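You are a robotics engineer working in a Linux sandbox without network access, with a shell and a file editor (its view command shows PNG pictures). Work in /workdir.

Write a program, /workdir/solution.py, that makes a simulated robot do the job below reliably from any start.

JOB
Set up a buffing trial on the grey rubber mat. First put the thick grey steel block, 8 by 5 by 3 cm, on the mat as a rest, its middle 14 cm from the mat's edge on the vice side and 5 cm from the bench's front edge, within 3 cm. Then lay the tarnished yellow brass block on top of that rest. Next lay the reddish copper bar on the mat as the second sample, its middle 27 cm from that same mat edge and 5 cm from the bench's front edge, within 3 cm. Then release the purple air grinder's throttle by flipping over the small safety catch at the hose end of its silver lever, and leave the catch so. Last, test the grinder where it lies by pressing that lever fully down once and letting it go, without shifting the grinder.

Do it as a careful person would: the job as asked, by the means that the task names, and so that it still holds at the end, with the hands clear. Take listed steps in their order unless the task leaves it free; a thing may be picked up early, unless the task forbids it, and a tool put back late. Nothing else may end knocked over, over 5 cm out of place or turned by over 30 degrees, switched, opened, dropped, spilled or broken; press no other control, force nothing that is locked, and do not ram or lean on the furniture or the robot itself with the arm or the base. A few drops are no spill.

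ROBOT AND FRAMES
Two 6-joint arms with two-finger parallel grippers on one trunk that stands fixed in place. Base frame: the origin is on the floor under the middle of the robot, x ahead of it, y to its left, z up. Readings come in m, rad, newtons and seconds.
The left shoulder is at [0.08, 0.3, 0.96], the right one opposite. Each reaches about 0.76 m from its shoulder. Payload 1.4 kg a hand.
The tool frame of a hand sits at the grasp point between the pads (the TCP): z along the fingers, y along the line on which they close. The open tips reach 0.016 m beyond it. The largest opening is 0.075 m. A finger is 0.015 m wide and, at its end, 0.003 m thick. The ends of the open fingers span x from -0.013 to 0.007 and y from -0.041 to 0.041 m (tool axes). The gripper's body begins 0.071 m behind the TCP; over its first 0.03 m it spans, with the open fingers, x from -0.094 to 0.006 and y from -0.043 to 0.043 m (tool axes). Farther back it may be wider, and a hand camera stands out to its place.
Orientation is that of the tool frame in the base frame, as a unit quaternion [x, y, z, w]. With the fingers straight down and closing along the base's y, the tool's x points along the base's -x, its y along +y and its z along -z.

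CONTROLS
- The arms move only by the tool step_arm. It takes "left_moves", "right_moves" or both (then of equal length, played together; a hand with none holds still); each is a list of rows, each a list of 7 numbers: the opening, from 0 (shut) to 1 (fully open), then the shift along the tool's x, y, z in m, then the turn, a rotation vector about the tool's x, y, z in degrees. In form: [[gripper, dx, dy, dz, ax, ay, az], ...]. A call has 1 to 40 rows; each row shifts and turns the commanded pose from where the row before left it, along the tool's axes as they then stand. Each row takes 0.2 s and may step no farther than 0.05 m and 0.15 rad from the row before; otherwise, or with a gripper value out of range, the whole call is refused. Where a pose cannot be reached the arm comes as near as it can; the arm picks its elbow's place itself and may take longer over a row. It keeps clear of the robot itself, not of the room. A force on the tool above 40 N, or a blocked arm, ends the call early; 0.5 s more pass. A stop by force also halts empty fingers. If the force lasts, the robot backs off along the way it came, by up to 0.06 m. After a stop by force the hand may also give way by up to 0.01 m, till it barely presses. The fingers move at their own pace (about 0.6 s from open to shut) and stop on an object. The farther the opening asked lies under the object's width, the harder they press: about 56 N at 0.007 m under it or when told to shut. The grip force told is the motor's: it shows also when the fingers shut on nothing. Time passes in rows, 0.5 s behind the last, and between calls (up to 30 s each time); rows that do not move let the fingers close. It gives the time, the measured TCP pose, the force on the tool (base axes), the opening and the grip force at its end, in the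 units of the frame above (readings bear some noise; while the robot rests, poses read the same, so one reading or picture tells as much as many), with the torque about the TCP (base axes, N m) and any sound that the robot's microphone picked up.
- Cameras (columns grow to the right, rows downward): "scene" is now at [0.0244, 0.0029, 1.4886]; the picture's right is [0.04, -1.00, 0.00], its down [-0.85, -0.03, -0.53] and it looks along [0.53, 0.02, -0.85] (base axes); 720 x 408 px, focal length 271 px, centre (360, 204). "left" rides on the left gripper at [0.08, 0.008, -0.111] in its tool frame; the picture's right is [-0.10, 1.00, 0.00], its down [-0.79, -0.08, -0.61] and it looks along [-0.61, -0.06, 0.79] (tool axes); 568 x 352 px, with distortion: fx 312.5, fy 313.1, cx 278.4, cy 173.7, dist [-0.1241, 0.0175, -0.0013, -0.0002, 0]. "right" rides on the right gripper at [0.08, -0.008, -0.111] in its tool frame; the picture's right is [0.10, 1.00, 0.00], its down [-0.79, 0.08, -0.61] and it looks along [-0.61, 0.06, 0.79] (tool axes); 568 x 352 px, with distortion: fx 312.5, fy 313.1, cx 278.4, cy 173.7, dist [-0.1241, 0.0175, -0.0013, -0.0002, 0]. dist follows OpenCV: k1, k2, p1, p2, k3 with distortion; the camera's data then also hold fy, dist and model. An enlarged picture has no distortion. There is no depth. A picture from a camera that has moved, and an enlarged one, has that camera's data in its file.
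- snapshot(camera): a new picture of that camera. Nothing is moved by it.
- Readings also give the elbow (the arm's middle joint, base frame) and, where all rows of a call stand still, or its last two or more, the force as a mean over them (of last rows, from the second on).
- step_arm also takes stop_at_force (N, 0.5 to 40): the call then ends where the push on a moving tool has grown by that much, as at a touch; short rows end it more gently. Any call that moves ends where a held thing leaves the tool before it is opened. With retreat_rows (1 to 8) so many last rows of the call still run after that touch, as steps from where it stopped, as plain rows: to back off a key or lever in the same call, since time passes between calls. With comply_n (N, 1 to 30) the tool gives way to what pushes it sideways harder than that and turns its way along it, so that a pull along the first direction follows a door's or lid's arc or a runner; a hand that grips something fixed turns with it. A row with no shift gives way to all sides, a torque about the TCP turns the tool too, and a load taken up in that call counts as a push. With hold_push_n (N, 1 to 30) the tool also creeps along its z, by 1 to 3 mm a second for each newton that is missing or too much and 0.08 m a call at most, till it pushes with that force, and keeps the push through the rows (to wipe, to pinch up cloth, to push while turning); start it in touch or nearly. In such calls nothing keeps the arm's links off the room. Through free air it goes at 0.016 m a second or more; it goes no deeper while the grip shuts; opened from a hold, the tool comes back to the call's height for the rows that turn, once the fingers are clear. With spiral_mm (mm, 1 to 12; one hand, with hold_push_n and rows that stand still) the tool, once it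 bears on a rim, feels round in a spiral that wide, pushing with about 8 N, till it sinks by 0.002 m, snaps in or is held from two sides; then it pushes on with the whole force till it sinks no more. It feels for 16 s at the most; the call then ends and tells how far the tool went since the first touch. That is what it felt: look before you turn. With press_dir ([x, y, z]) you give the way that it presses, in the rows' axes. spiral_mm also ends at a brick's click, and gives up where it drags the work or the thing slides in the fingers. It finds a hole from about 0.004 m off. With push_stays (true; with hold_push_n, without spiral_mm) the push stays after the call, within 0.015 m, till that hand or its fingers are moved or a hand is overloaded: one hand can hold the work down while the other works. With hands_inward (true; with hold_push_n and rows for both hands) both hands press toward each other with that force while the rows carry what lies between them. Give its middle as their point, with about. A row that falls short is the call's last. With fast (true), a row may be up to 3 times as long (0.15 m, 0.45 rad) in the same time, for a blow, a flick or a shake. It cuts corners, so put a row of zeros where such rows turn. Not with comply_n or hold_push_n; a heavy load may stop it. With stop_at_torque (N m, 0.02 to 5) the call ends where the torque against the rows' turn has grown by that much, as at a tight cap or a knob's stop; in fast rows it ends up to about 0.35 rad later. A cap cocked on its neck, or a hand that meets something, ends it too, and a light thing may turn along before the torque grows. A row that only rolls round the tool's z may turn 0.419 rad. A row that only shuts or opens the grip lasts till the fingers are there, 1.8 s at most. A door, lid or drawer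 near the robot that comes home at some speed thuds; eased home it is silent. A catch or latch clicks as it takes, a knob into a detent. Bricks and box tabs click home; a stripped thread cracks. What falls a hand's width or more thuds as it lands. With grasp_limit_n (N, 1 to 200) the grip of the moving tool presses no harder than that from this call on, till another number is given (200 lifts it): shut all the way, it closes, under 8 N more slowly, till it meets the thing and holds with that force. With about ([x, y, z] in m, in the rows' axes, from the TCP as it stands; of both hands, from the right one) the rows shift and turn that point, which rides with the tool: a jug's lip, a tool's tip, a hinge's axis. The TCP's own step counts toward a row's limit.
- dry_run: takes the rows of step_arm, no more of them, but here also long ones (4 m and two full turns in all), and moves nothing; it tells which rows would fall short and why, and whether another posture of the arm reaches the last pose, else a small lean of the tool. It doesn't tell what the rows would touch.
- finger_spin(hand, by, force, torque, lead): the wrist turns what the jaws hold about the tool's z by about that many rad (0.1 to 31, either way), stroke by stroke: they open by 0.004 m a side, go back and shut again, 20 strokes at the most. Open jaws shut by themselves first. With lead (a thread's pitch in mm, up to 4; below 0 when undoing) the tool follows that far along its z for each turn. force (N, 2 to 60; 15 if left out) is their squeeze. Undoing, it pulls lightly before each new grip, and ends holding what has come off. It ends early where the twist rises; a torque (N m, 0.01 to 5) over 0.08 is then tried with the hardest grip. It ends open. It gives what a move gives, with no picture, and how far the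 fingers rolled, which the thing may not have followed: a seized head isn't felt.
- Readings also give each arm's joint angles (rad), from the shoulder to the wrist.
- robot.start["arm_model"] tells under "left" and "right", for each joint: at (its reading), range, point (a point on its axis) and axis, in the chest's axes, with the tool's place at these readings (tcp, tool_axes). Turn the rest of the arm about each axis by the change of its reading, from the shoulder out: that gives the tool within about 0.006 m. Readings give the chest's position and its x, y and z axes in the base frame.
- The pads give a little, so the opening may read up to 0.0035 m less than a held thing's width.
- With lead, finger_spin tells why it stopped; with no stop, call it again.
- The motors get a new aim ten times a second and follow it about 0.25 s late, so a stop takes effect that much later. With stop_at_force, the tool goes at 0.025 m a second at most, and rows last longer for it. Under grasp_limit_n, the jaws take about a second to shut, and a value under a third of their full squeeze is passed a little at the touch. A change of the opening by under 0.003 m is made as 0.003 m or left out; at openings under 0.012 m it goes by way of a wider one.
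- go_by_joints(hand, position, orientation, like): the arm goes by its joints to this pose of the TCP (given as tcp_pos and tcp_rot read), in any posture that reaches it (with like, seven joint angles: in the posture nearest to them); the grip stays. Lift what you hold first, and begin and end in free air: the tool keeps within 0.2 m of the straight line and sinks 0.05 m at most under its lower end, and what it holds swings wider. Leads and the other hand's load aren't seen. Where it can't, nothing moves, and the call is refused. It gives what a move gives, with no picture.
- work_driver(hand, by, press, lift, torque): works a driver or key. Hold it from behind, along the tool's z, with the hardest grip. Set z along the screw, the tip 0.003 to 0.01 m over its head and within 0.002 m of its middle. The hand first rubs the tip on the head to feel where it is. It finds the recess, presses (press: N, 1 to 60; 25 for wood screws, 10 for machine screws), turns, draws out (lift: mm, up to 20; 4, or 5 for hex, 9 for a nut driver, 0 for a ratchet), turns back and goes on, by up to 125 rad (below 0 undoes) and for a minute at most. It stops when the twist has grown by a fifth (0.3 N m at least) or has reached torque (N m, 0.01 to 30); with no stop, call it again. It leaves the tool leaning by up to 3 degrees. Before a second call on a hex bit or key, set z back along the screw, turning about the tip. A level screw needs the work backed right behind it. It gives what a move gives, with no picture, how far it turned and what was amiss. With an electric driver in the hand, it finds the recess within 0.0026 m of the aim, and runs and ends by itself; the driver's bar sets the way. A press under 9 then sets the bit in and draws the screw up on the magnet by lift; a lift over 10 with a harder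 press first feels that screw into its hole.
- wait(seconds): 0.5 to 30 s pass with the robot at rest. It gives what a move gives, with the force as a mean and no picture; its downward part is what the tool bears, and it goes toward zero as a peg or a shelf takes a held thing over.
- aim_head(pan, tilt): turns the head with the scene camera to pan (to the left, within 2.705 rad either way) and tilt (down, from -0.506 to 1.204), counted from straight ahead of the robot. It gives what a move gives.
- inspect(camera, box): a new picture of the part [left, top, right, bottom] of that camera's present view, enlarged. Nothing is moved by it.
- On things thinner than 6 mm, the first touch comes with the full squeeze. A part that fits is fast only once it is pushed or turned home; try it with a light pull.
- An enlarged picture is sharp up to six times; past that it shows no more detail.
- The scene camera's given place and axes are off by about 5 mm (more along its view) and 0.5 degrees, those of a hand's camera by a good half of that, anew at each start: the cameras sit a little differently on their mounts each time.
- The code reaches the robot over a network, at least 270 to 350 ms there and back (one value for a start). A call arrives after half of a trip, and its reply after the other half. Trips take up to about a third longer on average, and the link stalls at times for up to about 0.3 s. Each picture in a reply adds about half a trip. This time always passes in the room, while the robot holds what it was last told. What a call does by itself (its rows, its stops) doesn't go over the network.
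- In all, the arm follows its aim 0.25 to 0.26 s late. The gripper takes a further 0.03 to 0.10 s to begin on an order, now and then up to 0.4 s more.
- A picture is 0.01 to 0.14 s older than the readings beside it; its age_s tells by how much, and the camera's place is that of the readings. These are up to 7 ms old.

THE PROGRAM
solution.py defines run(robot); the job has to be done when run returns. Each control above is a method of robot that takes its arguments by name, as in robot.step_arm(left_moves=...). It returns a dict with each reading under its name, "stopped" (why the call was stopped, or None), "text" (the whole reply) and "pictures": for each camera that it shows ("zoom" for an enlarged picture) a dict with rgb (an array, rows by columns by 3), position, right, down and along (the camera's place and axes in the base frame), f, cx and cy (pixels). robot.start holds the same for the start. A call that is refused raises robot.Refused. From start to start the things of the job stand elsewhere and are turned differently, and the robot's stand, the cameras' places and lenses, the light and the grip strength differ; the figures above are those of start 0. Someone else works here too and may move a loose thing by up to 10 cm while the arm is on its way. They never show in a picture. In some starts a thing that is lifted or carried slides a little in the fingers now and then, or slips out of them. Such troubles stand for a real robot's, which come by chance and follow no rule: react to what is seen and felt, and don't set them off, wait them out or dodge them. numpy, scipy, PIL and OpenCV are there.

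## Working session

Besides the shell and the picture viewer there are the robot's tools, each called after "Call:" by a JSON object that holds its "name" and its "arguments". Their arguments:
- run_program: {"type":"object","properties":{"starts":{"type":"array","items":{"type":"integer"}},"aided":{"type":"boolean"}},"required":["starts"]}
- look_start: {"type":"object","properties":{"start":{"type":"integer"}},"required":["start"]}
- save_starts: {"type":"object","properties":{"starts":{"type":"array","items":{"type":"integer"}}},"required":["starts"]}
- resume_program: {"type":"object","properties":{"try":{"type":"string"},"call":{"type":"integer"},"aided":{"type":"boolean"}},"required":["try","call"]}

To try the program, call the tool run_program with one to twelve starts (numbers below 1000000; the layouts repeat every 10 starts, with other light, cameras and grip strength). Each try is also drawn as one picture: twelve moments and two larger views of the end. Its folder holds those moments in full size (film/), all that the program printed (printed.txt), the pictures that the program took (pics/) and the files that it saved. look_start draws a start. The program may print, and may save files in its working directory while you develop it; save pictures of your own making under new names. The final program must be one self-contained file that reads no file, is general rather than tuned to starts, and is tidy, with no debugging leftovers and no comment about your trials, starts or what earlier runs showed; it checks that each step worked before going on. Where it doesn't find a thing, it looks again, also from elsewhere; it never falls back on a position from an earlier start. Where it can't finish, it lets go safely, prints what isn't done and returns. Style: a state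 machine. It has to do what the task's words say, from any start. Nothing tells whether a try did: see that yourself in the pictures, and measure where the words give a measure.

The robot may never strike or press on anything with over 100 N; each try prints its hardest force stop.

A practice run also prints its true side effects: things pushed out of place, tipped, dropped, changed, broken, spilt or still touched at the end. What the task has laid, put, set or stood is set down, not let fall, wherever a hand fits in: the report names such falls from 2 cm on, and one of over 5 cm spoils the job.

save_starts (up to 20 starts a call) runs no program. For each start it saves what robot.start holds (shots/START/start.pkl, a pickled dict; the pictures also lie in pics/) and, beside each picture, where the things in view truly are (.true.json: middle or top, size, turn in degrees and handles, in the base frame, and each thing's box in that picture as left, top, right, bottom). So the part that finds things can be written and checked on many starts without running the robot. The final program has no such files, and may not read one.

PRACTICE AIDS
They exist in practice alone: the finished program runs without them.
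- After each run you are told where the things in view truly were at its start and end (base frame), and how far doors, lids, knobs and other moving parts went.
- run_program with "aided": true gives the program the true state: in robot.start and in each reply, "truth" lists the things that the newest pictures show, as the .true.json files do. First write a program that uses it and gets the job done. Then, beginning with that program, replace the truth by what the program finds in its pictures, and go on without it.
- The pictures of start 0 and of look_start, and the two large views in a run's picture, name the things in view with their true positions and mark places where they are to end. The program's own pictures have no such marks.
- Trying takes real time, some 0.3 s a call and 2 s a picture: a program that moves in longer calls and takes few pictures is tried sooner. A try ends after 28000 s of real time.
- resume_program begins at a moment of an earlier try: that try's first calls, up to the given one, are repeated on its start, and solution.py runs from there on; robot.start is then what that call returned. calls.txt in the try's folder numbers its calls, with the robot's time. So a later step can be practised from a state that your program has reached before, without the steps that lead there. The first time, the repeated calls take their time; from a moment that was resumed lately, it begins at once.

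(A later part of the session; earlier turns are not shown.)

Call:
{"name": "run_program", "arguments": {"starts": [130,131,132,133,134,135,136,137,138,139], "aided": false}}

```text
start 130: the program ran to its end; ended at 390 s after 167 calls; force stops 0; side effects: none; picture: runs/062_start130/film.png
truly, at the start (base frame, m): rough steel block middle [0.453, 0.228, 0.895], turned -55.0 degrees; rubber bench mat top [0.475, -0.16, 0.888], turned -90.0 degrees; tarnished brass block middle [0.605, 0.217, 0.89], turned 121.0 degrees; tarnished copper bar middle [0.508, 0.307, 0.888], turned 0.0 degrees; throttle lever middle [0.551, 0.001, 0.942], turned to -0.0 degrees (shut 0.0, open 10.0); vice handle middle [0.274, 0.438, 0.933], turned to -39.4 degrees (shut 0.0, open 360.0); vice jaw middle [0.368, 0.438, 0.955], slid to -0.0004 (shut -0.036, open 0.07); vice tommy bar middle [0.271, 0.48, 0.882], slid to -0.0 (shut 0.0, open 0.132); air hose coupler middle [0.53, -0.097, 0.908], turned -12.0 degrees; fine buffing disc middle [0.585, 0.157, 0.909], turned -12.0 degrees; grinder spindle middle [0.581, 0.136, 0.909], turned to 0.0 degrees (shut 0.0, open 360.0); coupler locking sleeve middle [0.534, -0.076, 0.908], slid to -0.0 (shut 0.0, open 0.005); rubber bench mat middle [0.631, -0.244, 0.884], turned -91.0 degrees; lamp power switch middle [0.379, 0.0, 0.767], turned to 14.0 degrees (shut -14.0, open 14.0); air die grinder middle [0.552, 0.007, 0.912], turned -12.0 degrees; stainless rag can middle [0.7, 0.34, 0.971], turned -90.0 degrees
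truly, at the end (base frame, m): rough steel block middle [0.445, -0.027, 0.903], turned -84.0 degrees; rubber bench mat top [0.475, -0.16, 0.888], turned -90.0 degrees; tarnished brass block middle [0.447, -0.03, 0.928], turned 97.0 degrees; tarnished copper bar middle [0.451, -0.157, 0.896], turned -67.0 degrees; throttle safety catch middle [0.544, -0.024, 0.944], turned to 64.8 degrees (shut 0.0, open 65.0); throttle lever middle [0.549, 0.002, 0.943], turned to -0.0 degrees (shut 0.0, open 10.0); vice handle middle [0.274, 0.438, 0.933], turned to -39.4 degrees (shut 0.0, open 360.0); vice tommy bar middle [0.271, 0.48, 0.882], slid to -0.0 (shut 0.0, open 0.132); aluminium workpiece middle [0.38, 0.435, 1.023], turned -90.0 degrees; vice jaw middle [0.368, 0.438, 0.955], slid to -0.0004 (shut -0.036, open 0.07)
truly, parts that move: throttle lever turns from 0 (shut) to 10 (open) degrees: -0 at the start, -0 to -0 on the way, -0 at the end; vice handle turns from 0 (shut) to 360 (open) degrees: -39.4 at the start, -39.4 to -39.4 on the way, -39.4 at the end; vice jaw slides from -36 (shut) to 70 (open) mm: -0.4 at the start, -0.4 to -0.4 on the way, -0.4 at the end; vice tommy bar slides from 0 (shut) to 132 (open) mm: -0 at the start, -0 to -0 on the way, -0 at the end; grinder spindle turns from 0 (shut) to 360 (open) degrees: 0 at the start, 0 to 12812.3 on the way, 12812.3 at the end; coupler locking sleeve slides from 0 (shut) to 5 (open) mm: -0 at the start, -0 to -0 on the way, -0 at the end; lamp power switch turns from -14 (shut) to 14 (open) degrees: 14 at the start, 14 to 14 on the way, 14 at the end; throttle safety catch turns from 0 (shut) to 65 (open) degrees: -0 at the start, -0 to 64.8 on the way, 64.8 at the end
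All done.

start 131: the program ran to its end; ended at 566 s after 229 calls; force stops 0; side effects: none; picture: runs/062_start131/film.png
truly, at the start (base frame, m): rough steel block middle [0.488, 0.159, 0.895], turned -40.0 degrees; rubber bench mat top [0.525, -0.21, 0.888], turned -90.0 degrees; tarnished brass block middle [0.622, 0.182, 0.89], turned 45.0 degrees; tarnished copper bar middle [0.588, 0.26, 0.888], turned 0.0 degrees; throttle lever middle [0.601, -0.049, 0.942], turned to -0.0 degrees (shut 0.0, open 10.0); vice jaw middle [0.418, 0.388, 0.955], slid to -0.0004 (shut -0.036, open 0.07); air hose coupler middle [0.58, -0.147, 0.908], turned -12.0 degrees; coupler locking sleeve middle [0.584, -0.126, 0.908], slid to -0.0 (shut 0.0, open 0.005); fine buffing disc middle [0.635, 0.107, 0.909], turned -12.0 degrees; lamp power switch middle [0.429, -0.05, 0.767], turned to 14.0 degrees (shut -14.0, open 14.0); grinder spindle middle [0.631, 0.086, 0.909], turned to 0.0 degrees (shut 0.0, open 360.0); rubber bench mat middle [0.681, -0.294, 0.884], turned -91.0 degrees; air die grinder middle [0.602, -0.043, 0.912], turned -12.0 degrees; steel bushing middle [0.725, 0.088, 0.888], turned -90.0 degrees; stainless rag can middle [0.75, 0.29, 0.971], turned -90.0 degrees; broad file middle [0.785, -0.407, 0.896], turned -88.0 degrees
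truly, at the end (base frame, m): rough steel block middle [0.5, -0.076, 0.903], turned -75.0 degrees; rubber bench mat top [0.525, -0.21, 0.888], turned -90.0 degrees; tarnished brass block middle [0.503, -0.082, 0.928], turned -59.0 degrees; tarnished copper bar middle [0.501, -0.2, 0.896], turned 60.0 degrees; throttle safety catch middle [0.602, -0.076, 0.944], turned to 64.6 degrees (shut 0.0, open 65.0); throttle lever middle [0.606, -0.05, 0.942], turned to -0.0 degrees (shut 0.0, open 10.0); vice handle middle [0.324, 0.388, 0.933], turned to -39.4 degrees (shut 0.0, open 360.0); vice tommy bar middle [0.321, 0.43, 0.882], slid to -0.0 (shut 0.0, open 0.132); aluminium workpiece middle [0.43, 0.385, 1.023], turned -90.0 degrees; vice jaw middle [0.418, 0.388, 0.955], slid to -0.0004 (shut -0.036, open 0.07)
truly, parts that move: throttle lever turns from 0 (shut) to 10 (open) degrees: -0 at the start, -0 to -0 on the way, -0 at the end; vice jaw slides from -36 (shut) to 70 (open) mm: -0.4 at the start, -0.4 to -0.4 on the way, -0.4 at the end; coupler locking sleeve slides from 0 (shut) to 5 (open) mm: -0 at the start, -0 to -0 on the way, -0 at the end; lamp power switch turns from -14 (shut) to 14 (open) degrees: 14 at the start, 14 to 14 on the way, 14 at the end; grinder spindle turns from 0 (shut) to 360 (open) degrees: 0 at the start, 0 to 15794.2 on the way, 15794.2 at the end; vice handle turns from 0 (shut) to 360 (open) degrees: -39.4 at the start, -39.4 to -39.4 on the way, -39.4 at the end; vice tommy bar slides from 0 (shut) to 132 (open) mm: -0 at the start, -0 to -0 on the way, -0 at the end; throttle safety catch turns from 0 (shut) to 65 (open) degrees: -0 at the start, -0 to 64.6 on the way, 64.6 at the end
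reach: the steel is no longer where it was
All done.

start 132: the program ran to its end; ended at 466 s after 196 calls; force stops 0; side effects: rough steel block was let fall 5 cm into its place; picture: runs/062_start132/film.png
truly, at the start (base frame, m): rough steel block middle [0.511, 0.207, 0.895], turned -173.0 degrees; rubber bench mat top [0.525, -0.16, 0.888], turned -90.0 degrees; tarnished brass block middle [0.606, 0.208, 0.89], turned -180.0 degrees; tarnished copper bar middle [0.568, 0.281, 0.888], turned 0.0 degrees; throttle lever middle [0.601, 0.001, 0.942], turned to -0.0 degrees (shut 0.0, open 10.0); vice jaw middle [0.418, 0.438, 0.955], slid to -0.0004 (shut -0.036, open 0.07); vice handle middle [0.324, 0.438, 0.933], turned to -39.4 degrees (shut 0.0, open 360.0); vice tommy bar middle [0.321, 0.48, 0.882], slid to -0.0 (shut 0.0, open 0.132); aluminium workpiece middle [0.43, 0.435, 1.023], turned -90.0 degrees; air hose coupler middle [0.58, -0.097, 0.908], turned -12.0 degrees; fine buffing disc middle [0.635, 0.157, 0.909], turned -12.0 degrees; grinder spindle middle [0.631, 0.136, 0.909], turned to 0.0 degrees (shut 0.0, open 360.0); rubber bench mat middle [0.681, -0.244, 0.884], turned -91.0 degrees; coupler locking sleeve middle [0.584, -0.076, 0.908], slid to -0.0 (shut 0.0, open 0.005); lamp power switch middle [0.429, 0.0, 0.767], turned to 14.0 degrees (shut -14.0, open 14.0); air die grinder middle [0.602, 0.007, 0.912], turned -12.0 degrees
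truly, at the end (base frame, m): rough steel block middle [0.495, -0.026, 0.903], turned 96.0 degrees; rubber bench mat top [0.525, -0.16, 0.888], turned -90.0 degrees; tarnished brass block middle [0.497, -0.028, 0.928], turned 103.0 degrees; tarnished copper bar middle [0.499, -0.158, 0.896], turned -60.0 degrees; throttle safety catch middle [0.592, -0.023, 0.944], turned to 65.0 degrees (shut 0.0, open 65.0); throttle lever middle [0.598, 0.002, 0.943], turned to -0.0 degrees (shut 0.0, open 10.0); vice handle middle [0.324, 0.438, 0.933], turned to -39.4 degrees (shut 0.0, open 360.0); vice tommy bar middle [0.321, 0.48, 0.882], slid to -0.0 (shut 0.0, open 0.132); aluminium workpiece middle [0.43, 0.435, 1.023], turned -90.0 degrees; vice jaw middle [0.418, 0.438, 0.955], slid to -0.0004 (shut -0.036, open 0.07)
truly, parts that move: throttle lever turns from 0 (shut) to 10 (open) degrees: -0 at the start, -0 to -0 on the way, -0 at the end; vice jaw slides from -36 (shut) to 70 (open) mm: -0.4 at the start, -0.4 to -0.4 on the way, -0.4 at the end; vice handle turns from 0 (shut) to 360 (open) degrees: -39.4 at the start, -39.4 to -39.4 on the way, -39.4 at the end; vice tommy bar slides from 0 (shut) to 132 (open) mm: -0 at the start, -0 to -0 on the way, -0 at the end; grinder spindle turns from 0 (shut) to 360 (open) degrees: 0 at the start, 0 to 14691.6 on the way, 14691.6 at the end; coupler locking sleeve slides from 0 (shut) to 5 (open) mm: -0 at the start, -0 to -0 on the way, -0 at the end; lamp power switch turns from -14 (shut) to 14 (open) degrees: 14 at the start, 14 to 14 on the way, 14 at the end; throttle safety catch turns from 0 (shut) to 65 (open) degrees: -0 at the start, -0 to 65 on the way, 65 at the end
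carry: the left arm was stopped in row 17 (left hand): the held thing left the tool; the commanded pose is now the measured one
All done.

start 133: the program ran to its end; ended at 507 s after 207 calls; force stops 0; side effects: none; picture: runs/062_start133/film.png
truly, at the start (base frame, m): rough steel block middle [0.491, 0.155, 0.895], turned 34.0 degrees; rubber bench mat top [0.525, -0.21, 0.888], turned -90.0 degrees; tarnished brass block middle [0.618, 0.163, 0.89], turned 36.0 degrees; tarnished copper bar middle [0.529, 0.266, 0.888], turned 0.0 degrees; throttle lever middle [0.601, -0.049, 0.942], turned to -0.0 degrees (shut 0.0, open 10.0); vice jaw middle [0.418, 0.388, 0.955], slid to -0.0004 (shut -0.036, open 0.07); vice handle middle [0.324, 0.388, 0.933], turned to -39.4 degrees (shut 0.0, open 360.0); vice tommy bar middle [0.321, 0.43, 0.882], slid to -0.0 (shut 0.0, open 0.132); air hose coupler middle [0.58, -0.147, 0.908], turned -12.0 degrees; coupler locking sleeve middle [0.584, -0.126, 0.908], slid to -0.0 (shut 0.0, open 0.005); fine buffing disc middle [0.635, 0.107, 0.909], turned -12.0 degrees; grinder spindle middle [0.631, 0.086, 0.909], turned to 0.0 degrees (shut 0.0, open 360.0); lamp power switch middle [0.429, -0.05, 0.767], turned to 14.0 degrees (shut -14.0, open 14.0); rubber bench mat middle [0.681, -0.294, 0.884], turned -91.0 degrees; air die grinder middle [0.602, -0.043, 0.912], turned -12.0 degrees; steel bushing middle [0.725, 0.088, 0.888], turned -90.0 degrees
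truly, at the end (base frame, m): rough steel block middle [0.497, -0.075, 0.903], turned -83.0 degrees; rubber bench mat top [0.525, -0.21, 0.888], turned -90.0 degrees; tarnished brass block middle [0.494, -0.075, 0.928], turned 66.0 degrees; tarnished copper bar middle [0.501, -0.202, 0.896], turned 67.0 degrees; throttle safety catch middle [0.599, -0.075, 0.944], turned to 64.7 degrees (shut 0.0, open 65.0); throttle lever middle [0.603, -0.05, 0.943], turned to -0.0 degrees (shut 0.0, open 10.0); vice handle middle [0.324, 0.388, 0.933], turned to -39.4 degrees (shut 0.0, open 360.0); vice tommy bar middle [0.321, 0.43, 0.882], slid to -0.0 (shut 0.0, open 0.132); aluminium workpiece middle [0.43, 0.385, 1.023], turned -90.0 degrees; vice jaw middle [0.418, 0.388, 0.955], slid to -0.0004 (shut -0.036, open 0.07)
truly, parts that move: throttle lever turns from 0 (shut) to 10 (open) degrees: -0 at the start, -0 to -0 on the way, -0 at the end; vice jaw slides from -36 (shut) to 70 (open) mm: -0.4 at the start, -0.4 to -0.4 on the way, -0.4 at the end; vice handle turns from 0 (shut) to 360 (open) degrees: -39.4 at the start, -39.4 to -39.4 on the way, -39.4 at the end; vice tommy bar slides from 0 (shut) to 132 (open) mm: -0 at the start, -0 to -0 on the way, -0 at the end; coupler locking sleeve slides from 0 (shut) to 5 (open) mm: -0 at the start, -0 to -0 on the way, -0 at the end; grinder spindle turns from 0 (shut) to 360 (open) degrees: 0 at the start, 0 to 15773.2 on the way, 15773.2 at the end; lamp power switch turns from -14 (shut) to 14 (open) degrees: 14 at the start, 14 to 14 on the way, 14 at the end; throttle safety catch turns from 0 (shut) to 65 (open) degrees: -0 at the start, -0 to 64.7 on the way, 64.7 at the end
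All done.

start 134: the program ran to its end; ended at 498 s after 214 calls; force stops 0; side effects: none; picture: runs/062_start134/film.png
truly, at the start (base frame, m): rough steel block middle [0.424, 0.205, 0.895], turned 96.0 degrees; rubber bench mat top [0.475, -0.16, 0.888], turned -90.0 degrees; tarnished brass block middle [0.519, 0.216, 0.89], turned -33.0 degrees; tarnished copper bar middle [0.544, 0.318, 0.888], turned 0.0 degrees; throttle lever middle [0.551, 0.001, 0.942], turned to -0.0 degrees (shut 0.0, open 10.0); vice handle middle [0.274, 0.438, 0.933], turned to -39.4 degrees (shut 0.0, open 360.0); vice jaw middle [0.368, 0.438, 0.955], slid to -0.0004 (shut -0.036, open 0.07); vice tommy bar middle [0.271, 0.48, 0.882], slid to -0.0 (shut 0.0, open 0.132); air hose coupler middle [0.53, -0.097, 0.908], turned -12.0 degrees; fine buffing disc middle [0.585, 0.157, 0.909], turned -12.0 degrees; grinder spindle middle [0.581, 0.136, 0.909], turned to 0.0 degrees (shut 0.0, open 360.0); coupler locking sleeve middle [0.534, -0.076, 0.908], slid to -0.0 (shut 0.0, open 0.005); rubber bench mat middle [0.631, -0.244, 0.884], turned -91.0 degrees; lamp power switch middle [0.379, 0.0, 0.767], turned to 14.0 degrees (shut -14.0, open 14.0); air die grinder middle [0.552, 0.007, 0.912], turned -12.0 degrees; stainless rag can middle [0.7, 0.34, 0.971], turned -90.0 degrees
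truly, at the end (base frame, m): rough steel block middle [0.449, -0.024, 0.903], turned -74.0 degrees; rubber bench mat top [0.475, -0.16, 0.888], turned -90.0 degrees; tarnished brass block middle [0.448, -0.024, 0.928], turned -76.0 degrees; tarnished copper bar middle [0.449, -0.156, 0.896], turned -67.0 degrees; throttle safety catch middle [0.545, -0.024, 0.944], turned to 64.6 degrees (shut 0.0, open 65.0); throttle lever middle [0.551, 0.001, 0.943], turned to -0.0 degrees (shut 0.0, open 10.0); vice handle middle [0.274, 0.438, 0.933], turned to -39.4 degrees (shut 0.0, open 360.0); vice tommy bar middle [0.271, 0.48, 0.882], slid to -0.0 (shut 0.0, open 0.132); aluminium workpiece middle [0.38, 0.435, 1.023], turned -90.0 degrees; vice jaw middle [0.368, 0.438, 0.955], slid to -0.0004 (shut -0.036, open 0.07)
truly, parts that move: throttle lever turns from 0 (shut) to 10 (open) degrees: -0 at the start, -0 to -0 on the way, -0 at the end; vice handle turns from 0 (shut) to 360 (open) degrees: -39.4 at the start, -39.4 to -39.4 on the way, -39.4 at the end; vice jaw slides from -36 (shut) to 70 (open) mm: -0.4 at the start, -0.4 to -0.4 on the way, -0.4 at the end; vice tommy bar slides from 0 (shut) to 132 (open) mm: -0 at the start, -0 to -0 on the way, -0 at the end; grinder spindle turns from 0 (shut) to 360 (open) degrees: 0 at the start, 0 to 12843.1 on the way, 12843.1 at the end; coupler locking sleeve slides from 0 (shut) to 5 (open) mm: -0 at the start, -0 to -0 on the way, -0 at the end; lamp power switch turns from -14 (shut) to 14 (open) degrees: 14 at the start, 14 to 14 on the way, 14 at the end; throttle safety catch turns from 0 (shut) to 65 (open) degrees: -0 at the start, -0 to 64.6 on the way, 64.6 at the end
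reach: the brass is no longer where it was
lift: the left arm was stopped in row 13 (left hand): the held thing left the tool; the commanded pose is now the measured one
grip: the copper is not in the hand
All done.

start 135: the program ran to its end; ended at 598 s after 251 calls; force stops 0; side effects: none; picture: runs/062_start135/film.png
truly, at the start (base frame, m): rough steel block middle [0.54, 0.121, 0.895], turned -142.0 degrees; rubber bench mat top [0.575, -0.26, 0.888], turned -90.0 degrees; tarnished brass block middle [0.645, 0.107, 0.89], turned -25.0 degrees; tarnished copper bar middle [0.578, 0.218, 0.888], turned 0.0 degrees; throttle safety catch middle [0.643, -0.137, 0.948], turned to -0.0 degrees (shut 0.0, open 65.0); throttle lever middle [0.651, -0.099, 0.942], turned to -0.0 degrees (shut 0.0, open 10.0); vice handle middle [0.374, 0.338, 0.933], turned to -39.4 degrees (shut 0.0, open 360.0); vice tommy bar middle [0.371, 0.38, 0.882], slid to -0.0 (shut 0.0, open 0.132); lamp power switch middle [0.479, -0.1, 0.767], turned to 14.0 degrees (shut -14.0, open 14.0); air hose coupler middle [0.63, -0.197, 0.908], turned -12.0 degrees; coupler locking sleeve middle [0.634, -0.176, 0.908], slid to -0.0 (shut 0.0, open 0.005); vice jaw middle [0.468, 0.338, 0.955], slid to -0.0004 (shut -0.036, open 0.07); aluminium workpiece middle [0.48, 0.335, 1.023], turned -90.0 degrees; rubber bench mat middle [0.731, -0.344, 0.884], turned -91.0 degrees; air die grinder middle [0.652, -0.093, 0.912], turned -12.0 degrees; grinder spindle middle [0.681, 0.036, 0.909], turned to 0.0 degrees (shut 0.0, open 360.0)
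truly, at the end (base frame, m): rough steel block middle [0.551, -0.123, 0.903], turned -107.0 degrees; rubber bench mat top [0.575, -0.26, 0.888], turned -90.0 degrees; tarnished brass block middle [0.552, -0.124, 0.928], turned 64.0 degrees; tarnished copper bar middle [0.549, -0.257, 0.896], turned 59.0 degrees; throttle safety catch middle [0.649, -0.125, 0.944], turned to 64.3 degrees (shut 0.0, open 65.0); throttle lever middle [0.654, -0.1, 0.943], turned to -0.0 degrees (shut 0.0, open 10.0); vice handle middle [0.374, 0.338, 0.933], turned to -39.4 degrees (shut 0.0, open 360.0); vice tommy bar middle [0.371, 0.38, 0.882], slid to -0.0 (shut 0.0, open 0.132); aluminium workpiece middle [0.48, 0.335, 1.023], turned -90.0 degrees; vice jaw middle [0.468, 0.338, 0.955], slid to -0.0004 (shut -0.036, open 0.07)
truly, parts that move: throttle safety catch turns from 0 (shut) to 65 (open) degrees: -0 at the start, -0 to 64.3 on the way, 64.3 at the end; throttle lever turns from 0 (shut) to 10 (open) degrees: -0 at the start, -0 to -0 on the way, -0 at the end; vice handle turns from 0 (shut) to 360 (open) degrees: -39.4 at the start, -39.4 to -39.4 on the way, -39.4 at the end; vice tommy bar slides from 0 (shut) to 132 (open) mm: -0 at the start, -0 to -0 on the way, -0 at the end; lamp power switch turns from -14 (shut) to 14 (open) degrees: 14 at the start, 14 to 14 on the way, 14 at the end; coupler locking sleeve slides from 0 (shut) to 5 (open) mm: -0 at the start, -0 to -0 on the way, -0 at the end; vice jaw slides from -36 (shut) to 70 (open) mm: -0.4 at the start, -0.4 to -0.4 on the way, -0.4 at the end; grinder spindle turns from 0 (shut) to 360 (open) degrees: 0 at the start, 0 to 13585 on the way, 13585 at the end
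All done.

start 136: the program ran to its end; ended at 543 s after 227 calls; force stops 0; side effects: none; picture: runs/062_start136/film.png
truly, at the start (base frame, m): rough steel block middle [0.498, 0.153, 0.895], turned -85.0 degrees; rubber bench mat top [0.525, -0.21, 0.888], turned -90.0 degrees; tarnished brass block middle [0.582, 0.153, 0.89], turned -8.0 degrees; tarnished copper bar middle [0.564, 0.261, 0.888], turned 0.0 degrees; throttle lever middle [0.601, -0.049, 0.942], turned to -0.0 degrees (shut 0.0, open 10.0); vice jaw middle [0.418, 0.388, 0.955], slid to -0.0004 (shut -0.036, open 0.07); vice handle middle [0.324, 0.388, 0.933], turned to -39.4 degrees (shut 0.0, open 360.0); air hose coupler middle [0.58, -0.147, 0.908], turned -12.0 degrees; coupler locking sleeve middle [0.584, -0.126, 0.908], slid to -0.0 (shut 0.0, open 0.005); fine buffing disc middle [0.635, 0.107, 0.909], turned -12.0 degrees; lamp power switch middle [0.429, -0.05, 0.767], turned to 14.0 degrees (shut -14.0, open 14.0); grinder spindle middle [0.631, 0.086, 0.909], turned to 0.0 degrees (shut 0.0, open 360.0); rubber bench mat middle [0.681, -0.294, 0.884], turned -91.0 degrees; air die grinder middle [0.602, -0.043, 0.912], turned -12.0 degrees; steel bushing middle [0.725, 0.088, 0.888], turned -90.0 degrees; stainless rag can middle [0.75, 0.29, 0.971], turned -90.0 degrees
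truly, at the end (base frame, m): rough steel block middle [0.5, -0.073, 0.903], turned 82.0 degrees; rubber bench mat top [0.525, -0.21, 0.888], turned -90.0 degrees; tarnished brass block middle [0.502, -0.078, 0.928], turned -83.0 degrees; tarnished copper bar middle [0.493, -0.204, 0.896], turned 67.0 degrees; throttle safety catch middle [0.604, -0.076, 0.944], turned to 64.9 degrees (shut 0.0, open 65.0); throttle lever middle [0.609, -0.051, 0.942], turned to -0.0 degrees (shut 0.0, open 10.0); vice handle middle [0.324, 0.388, 0.933], turned to -39.4 degrees (shut 0.0, open 360.0); vice tommy bar middle [0.321, 0.43, 0.882], slid to -0.0 (shut 0.0, open 0.132); aluminium workpiece middle [0.43, 0.385, 1.023], turned -90.0 degrees; vice jaw middle [0.418, 0.388, 0.955], slid to -0.0004 (shut -0.036, open 0.07)
truly, parts that move: throttle lever turns from 0 (shut) to 10 (open) degrees: -0 at the start, -0 to -0 on the way, -0 at the end; vice jaw slides from -36 (shut) to 70 (open) mm: -0.4 at the start, -0.4 to -0.4 on the way, -0.4 at the end; vice handle turns from 0 (shut) to 360 (open) degrees: -39.4 at the start, -39.4 to -39.4 on the way, -39.4 at the end; coupler locking sleeve slides from 0 (shut) to 5 (open) mm: -0 at the start, -0 to -0 on the way, -0 at the end; lamp power switch turns from -14 (shut) to 14 (open) degrees: 14 at the start, 14 to 14 on the way, 14 at the end; grinder spindle turns from 0 (shut) to 360 (open) degrees: 0 at the start, 0 to 12785.7 on the way, 12785.7 at the end; vice tommy bar slides from 0 (shut) to 132 (open) mm: -0 at the start, -0 to -0 on the way, -0 at the end; throttle safety catch turns from 0 (shut) to 65 (open) degrees: -0 at the start, -0 to 64.9 on the way, 64.9 at the end
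All done.

start 137: the program ran to its end; ended at 666 s after 255 calls; force stops 0; side effects: none; picture: runs/062_start137/film.png
truly, at the start (base frame, m): rough steel block middle [0.452, 0.2, 0.895], turned -15.0 degrees; rubber bench mat top [0.475, -0.16, 0.888], turned -90.0 degrees; tarnished brass block middle [0.562, 0.218, 0.89], turned 98.0 degrees; tarnished copper bar middle [0.486, 0.315, 0.888], turned 0.0 degrees; throttle lever middle [0.551, 0.001, 0.942], turned to -0.0 degrees (shut 0.0, open 10.0); vice handle middle [0.274, 0.438, 0.933], turned to -39.4 degrees (shut 0.0, open 360.0); vice jaw middle [0.368, 0.438, 0.955], slid to -0.0004 (shut -0.036, open 0.07); vice tommy bar middle [0.271, 0.48, 0.882], slid to -0.0 (shut 0.0, open 0.132); air hose coupler middle [0.53, -0.097, 0.908], turned -12.0 degrees; fine buffing disc middle [0.585, 0.157, 0.909], turned -12.0 degrees; grinder spindle middle [0.581, 0.136, 0.909], turned to 0.0 degrees (shut 0.0, open 360.0); coupler locking sleeve middle [0.534, -0.076, 0.908], slid to -0.0 (shut 0.0, open 0.005); rubber bench mat middle [0.631, -0.244, 0.884], turned -91.0 degrees; lamp power switch middle [0.379, 0.0, 0.767], turned to 14.0 degrees (shut -14.0, open 14.0); air die grinder middle [0.552, 0.007, 0.912], turned -12.0 degrees; stainless rag can middle [0.7, 0.34, 0.971], turned -90.0 degrees
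truly, at the end (base frame, m): rough steel block middle [0.449, -0.026, 0.903], turned -83.0 degrees; rubber bench mat top [0.475, -0.16, 0.888], turned -90.0 degrees; tarnished brass block middle [0.451, -0.029, 0.928], turned 99.0 degrees; tarnished copper bar middle [0.451, -0.157, 0.896], turned -67.0 degrees; throttle safety catch middle [0.542, -0.024, 0.944], turned to 64.5 degrees (shut 0.0, open 65.0); throttle lever middle [0.547, 0.001, 0.942], turned to -0.0 degrees (shut 0.0, open 10.0); vice handle middle [0.274, 0.438, 0.933], turned to -39.4 degrees (shut 0.0, open 360.0); vice tommy bar middle [0.271, 0.48, 0.882], slid to -0.0 (shut 0.0, open 0.132); aluminium workpiece middle [0.38, 0.435, 1.023], turned -90.0 degrees; vice jaw middle [0.368, 0.438, 0.955], slid to -0.0004 (shut -0.036, open 0.07)
truly, parts that move: throttle lever turns from 0 (shut) to 10 (open) degrees: -0 at the start, -0 to -0 on the way, -0 at the end; vice handle turns from 0 (shut) to 360 (open) degrees: -39.4 at the start, -39.4 to -39.4 on the way, -39.4 at the end; vice jaw slides from -36 (shut) to 70 (open) mm: -0.4 at the start, -0.4 to -0.4 on the way, -0.4 at the end; vice tommy bar slides from 0 (shut) to 132 (open) mm: -0 at the start, -0 to -0 on the way, -0 at the end; grinder spindle turns from 0 (shut) to 360 (open) degrees: 0 at the start, 0 to 10944 on the way, 10944 at the end; coupler locking sleeve slides from 0 (shut) to 5 (open) mm: -0 at the start, -0 to -0 on the way, -0 at the end; lamp power switch turns from -14 (shut) to 14 (open) degrees: 14 at the start, 14 to 14 on the way, 14 at the end; throttle safety catch turns from 0 (shut) to 65 (open) degrees: -0 at the start, -0 to 64.5 on the way, 64.5 at the end
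reach: the brass is no longer where it was
lift: the left arm was stopped in row 13 (left hand): the held thing left the tool; the commanded pose is now the measured one
All done.

start 138: the program ran to its end; ended at 381 s after 165 calls; force stops 0; side effects: none; picture: runs/062_start138/film.png
truly, at the start (base frame, m): rough steel block middle [0.49, 0.217, 0.895], turned -100.0 degrees; rubber bench mat top [0.525, -0.16, 0.888], turned -90.0 degrees; tarnished brass block middle [0.587, 0.221, 0.89], turned -116.0 degrees; tarnished copper bar middle [0.618, 0.291, 0.888], turned 0.0 degrees; throttle lever middle [0.601, 0.001, 0.942], turned to -0.0 degrees (shut 0.0, open 10.0); vice jaw middle [0.418, 0.438, 0.955], slid to -0.0004 (shut -0.036, open 0.07); vice handle middle [0.324, 0.438, 0.933], turned to -39.4 degrees (shut 0.0, open 360.0); vice tommy bar middle [0.321, 0.48, 0.882], slid to -0.0 (shut 0.0, open 0.132); air hose coupler middle [0.58, -0.097, 0.908], turned -12.0 degrees; fine buffing disc middle [0.635, 0.157, 0.909], turned -12.0 degrees; rubber bench mat middle [0.681, -0.244, 0.884], turned -91.0 degrees; grinder spindle middle [0.631, 0.136, 0.909], turned to 0.0 degrees (shut 0.0, open 360.0); coupler locking sleeve middle [0.584, -0.076, 0.908], slid to -0.0 (shut 0.0, open 0.005); lamp power switch middle [0.429, 0.0, 0.767], turned to 14.0 degrees (shut -14.0, open 14.0); air die grinder middle [0.602, 0.007, 0.912], turned -12.0 degrees; stainless rag can middle [0.75, 0.34, 0.971], turned -90.0 degrees
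truly, at the end (base frame, m): rough steel block middle [0.498, -0.026, 0.903], turned 98.0 degrees; rubber bench mat top [0.525, -0.16, 0.888], turned -90.0 degrees; tarnished brass block middle [0.5, -0.025, 0.928], turned -98.0 degrees; tarnished copper bar middle [0.5, -0.157, 0.896], turned -60.0 degrees; throttle safety catch middle [0.589, -0.023, 0.944], turned to 64.6 degrees (shut 0.0, open 65.0); throttle lever middle [0.596, 0.002, 0.943], turned to -0.0 degrees (shut 0.0, open 10.0); vice handle middle [0.324, 0.438, 0.933], turned to -39.4 degrees (shut 0.0, open 360.0); vice tommy bar middle [0.321, 0.48, 0.882], slid to -0.0 (shut 0.0, open 0.132); aluminium workpiece middle [0.43, 0.435, 1.023], turned -90.0 degrees; vice jaw middle [0.418, 0.438, 0.955], slid to -0.0004 (shut -0.036, open 0.07)
truly, parts that move: throttle lever turns from 0 (shut) to 10 (open) degrees: -0 at the start, -0 to -0 on the way, -0 at the end; vice jaw slides from -36 (shut) to 70 (open) mm: -0.4 at the start, -0.4 to -0.4 on the way, -0.4 at the end; vice handle turns from 0 (shut) to 360 (open) degrees: -39.4 at the start, -39.4 to -39.4 on the way, -39.4 at the end; vice tommy bar slides from 0 (shut) to 132 (open) mm: -0 at the start, -0 to -0 on the way, -0 at the end; grinder spindle turns from 0 (shut) to 360 (open) degrees: 0 at the start, 0 to 12812.4 on the way, 12812.4 at the end; coupler locking sleeve slides from 0 (shut) to 5 (open) mm: -0 at the start, -0 to -0 on the way, -0 at the end; lamp power switch turns from -14 (shut) to 14 (open) degrees: 14 at the start, 14 to 14 on the way, 14 at the end; throttle safety catch turns from 0 (shut) to 65 (open) degrees: -0 at the start, -0 to 64.6 on the way, 64.6 at the end
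All done.

start 139: the program ran to its end; ended at 514 s after 211 calls; force stops 0; side effects: none; picture: runs/062_start139/film.png
truly, at the start (base frame, m): rough steel block middle [0.486, 0.148, 0.895], turned 71.0 degrees; rubber bench mat top [0.525, -0.21, 0.888], turned -90.0 degrees; tarnished brass block middle [0.638, 0.162, 0.89], turned -15.0 degrees; throttle lever middle [0.601, -0.049, 0.942], turned to -0.0 degrees (shut 0.0, open 10.0); vice jaw middle [0.418, 0.388, 0.955], slid to -0.0004 (shut -0.036, open 0.07); vice handle middle [0.324, 0.388, 0.933], turned to -39.4 degrees (shut 0.0, open 360.0); vice tommy bar middle [0.321, 0.43, 0.882], slid to -0.0 (shut 0.0, open 0.132); air hose coupler middle [0.58, -0.147, 0.908], turned -12.0 degrees; coupler locking sleeve middle [0.584, -0.126, 0.908], slid to -0.0 (shut 0.0, open 0.005); fine buffing disc middle [0.635, 0.107, 0.909], turned -12.0 degrees; lamp power switch middle [0.429, -0.05, 0.767], turned to 14.0 degrees (shut -14.0, open 14.0); grinder spindle middle [0.631, 0.086, 0.909], turned to 0.0 degrees (shut 0.0, open 360.0); rubber bench mat middle [0.681, -0.294, 0.884], turned -91.0 degrees; air die grinder middle [0.602, -0.043, 0.912], turned -12.0 degrees; steel bushing middle [0.725, 0.088, 0.888], turned -90.0 degrees; stainless rag can middle [0.75, 0.29, 0.971], turned -90.0 degrees
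truly, at the end (base frame, m): rough steel block middle [0.502, -0.074, 0.903], turned -81.0 degrees; rubber bench mat top [0.525, -0.21, 0.888], turned -90.0 degrees; tarnished brass block middle [0.505, -0.076, 0.928], turned -58.0 degrees; tarnished copper bar middle [0.5, -0.202, 0.896], turned 67.0 degrees; throttle safety catch middle [0.597, -0.075, 0.944], turned to 64.3 degrees (shut 0.0, open 65.0); throttle lever middle [0.603, -0.049, 0.943], turned to -0.0 degrees (shut 0.0, open 10.0); vice handle middle [0.324, 0.388, 0.933], turned to -39.4 degrees (shut 0.0, open 360.0); vice tommy bar middle [0.321, 0.43, 0.882], slid to -0.0 (shut 0.0, open 0.132); aluminium workpiece middle [0.43, 0.385, 1.023], turned -90.0 degrees; vice jaw middle [0.418, 0.388, 0.955], slid to -0.0004 (shut -0.036, open 0.07)
truly, parts that move: throttle lever turns from 0 (shut) to 10 (open) degrees: -0 at the start, -0 to -0 on the way, -0 at the end; vice jaw slides from -36 (shut) to 70 (open) mm: -0.4 at the start, -0.4 to -0.4 on the way, -0.4 at the end; vice handle turns from 0 (shut) to 360 (open) degrees: -39.4 at the start, -39.4 to -39.4 on the way, -39.4 at the end; vice tommy bar slides from 0 (shut) to 132 (open) mm: -0 at the start, -0 to -0 on the way, -0 at the end; coupler locking sleeve slides from 0 (shut) to 5 (open) mm: -0 at the start, -0 to -0 on the way, -0 at the end; lamp power switch turns from -14 (shut) to 14 (open) degrees: 14 at the start, 14 to 14 on the way, 14 at the end; grinder spindle turns from 0 (shut) to 360 (open) degrees: 0 at the start, 0 to 14361.1 on the way, 14361.1 at the end; throttle safety catch turns from 0 (shut) to 65 (open) degrees: -0 at the start, -0 to 64.3 on the way, 64.3 at the end
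All done.
```

```bash
cd /workdir && cmp solution.py dev/final_v2.py && echo same; cat runs/062_start132/printed.txt; ls runs/062_start132 runs/062_start132/film; sed -n 1,110p runs/062_start132/calls.txt | cut -c1-200
```

```text
same
carry: the left arm was stopped in row 17 (left hand): the held thing left the tool; the commanded pose is now the measured one
All done.
runs/062_start132:
calls.txt
film
film.png
pics
printed.txt
solution.py

runs/062_start132/film:
00_0s.png
01_25s.png
02_42s.png
03_72s.png
04_101s.png
05_132s.png
06_159s.png
07_202s.png
08_255s.png
09_333s.png
10_396s.png
11_466s.png
1 1.4 s step_arm
2 7.7 s step_arm
3 9.2 s step_arm
4 10.6 s wait
5 11.0 s inspect
6 12.9 s step_arm
7 19.3 s step_arm
8 20.6 s step_arm
9 21.9 s wait
10 22.3 s inspect
11 24.1 s aim_head
12 24.5 s snapshot
13 25.9 s inspect
14 27.5 s inspect
15 29.2 s inspect
16 31.6 s snapshot
17 32.9 s inspect
18 35.3 s inspect
19 36.9 s inspect
20 37.5 s inspect
21 42.4 s inspect
22 43.2 s inspect
23 44.0 s inspect
24 48.2 s inspect
25 48.9 s inspect
26 49.6 s inspect
27 53.3 s inspect
28 54.0 s inspect
29 54.7 s inspect
30 57.5 s step_arm
31 63.6 s step_arm
32 65.0 s wait
33 65.4 s inspect
34 71.5 s step_arm
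35 73.5 s step_arm
36 74.9 s wait
37 75.3 s inspect
38 80.9 s step_arm
39 82.8 s step_arm
40 84.0 s step_arm
41 85.8 s step_arm
42 87.5 s step_arm
43 89.3 s step_arm
44 94.6 s step_arm
45 99.4 s step_arm
46 100.7 s step_arm
47 102.2 s step_arm
48 109.5 s step_arm
49 109.9 s inspect
50 110.6 s inspect
51 112.1 s inspect
52 116.0 s inspect
53 116.7 s inspect
54 117.4 s inspect
55 118.1 s inspect
56 118.8 s inspect
57 123.2 s step_arm
58 131.7 s step_arm
59 133.1 s wait
60 133.4 s inspect
61 139.0 s step_arm
62 141.0 s step_arm
63 142.3 s wait
64 142.7 s inspect
65 148.3 s step_arm
66 150.2 s step_arm
67 151.5 s step_arm
68 153.4 s step_arm
69 158.7 s step_arm
70 160.5 s step_arm
71 161.9 s wait
72 163.3 s wait
73 163.6 s inspect
74 168.5 s step_arm
75 170.2 s step_arm
76 174.7 s step_arm
77 176.4 s step_arm
78 178.5 s step_arm
79 185.8 s step_arm
80 186.2 s inspect
81 186.8 s inspect
82 188.9 s inspect
83 189.7 s inspect
84 190.3 s inspect
85 196.3 s step_arm
86 202.0 s step_arm
87 203.4 s wait
88 203.8 s inspect
89 212.1 s step_arm
90 214.1 s step_arm
91 215.5 s wait
92 215.9 s inspect
93 221.4 s step_arm
94 223.3 s step_arm
95 224.6 s step_arm
96 225.8 s step_arm
97 227.3 s step_arm
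98 229.1 s step_arm
99 233.1 s step_arm
100 241.0 s step_arm
101 242.3 s wait
102 242.7 s inspect
103 248.2 s step_arm
104 249.9 s step_arm
105 252.8 s step_arm
106 254.9 s step_arm
107 257.1 s step_arm
108 264.3 s step_arm
109 264.7 s inspect
110 265.4 s inspect
```

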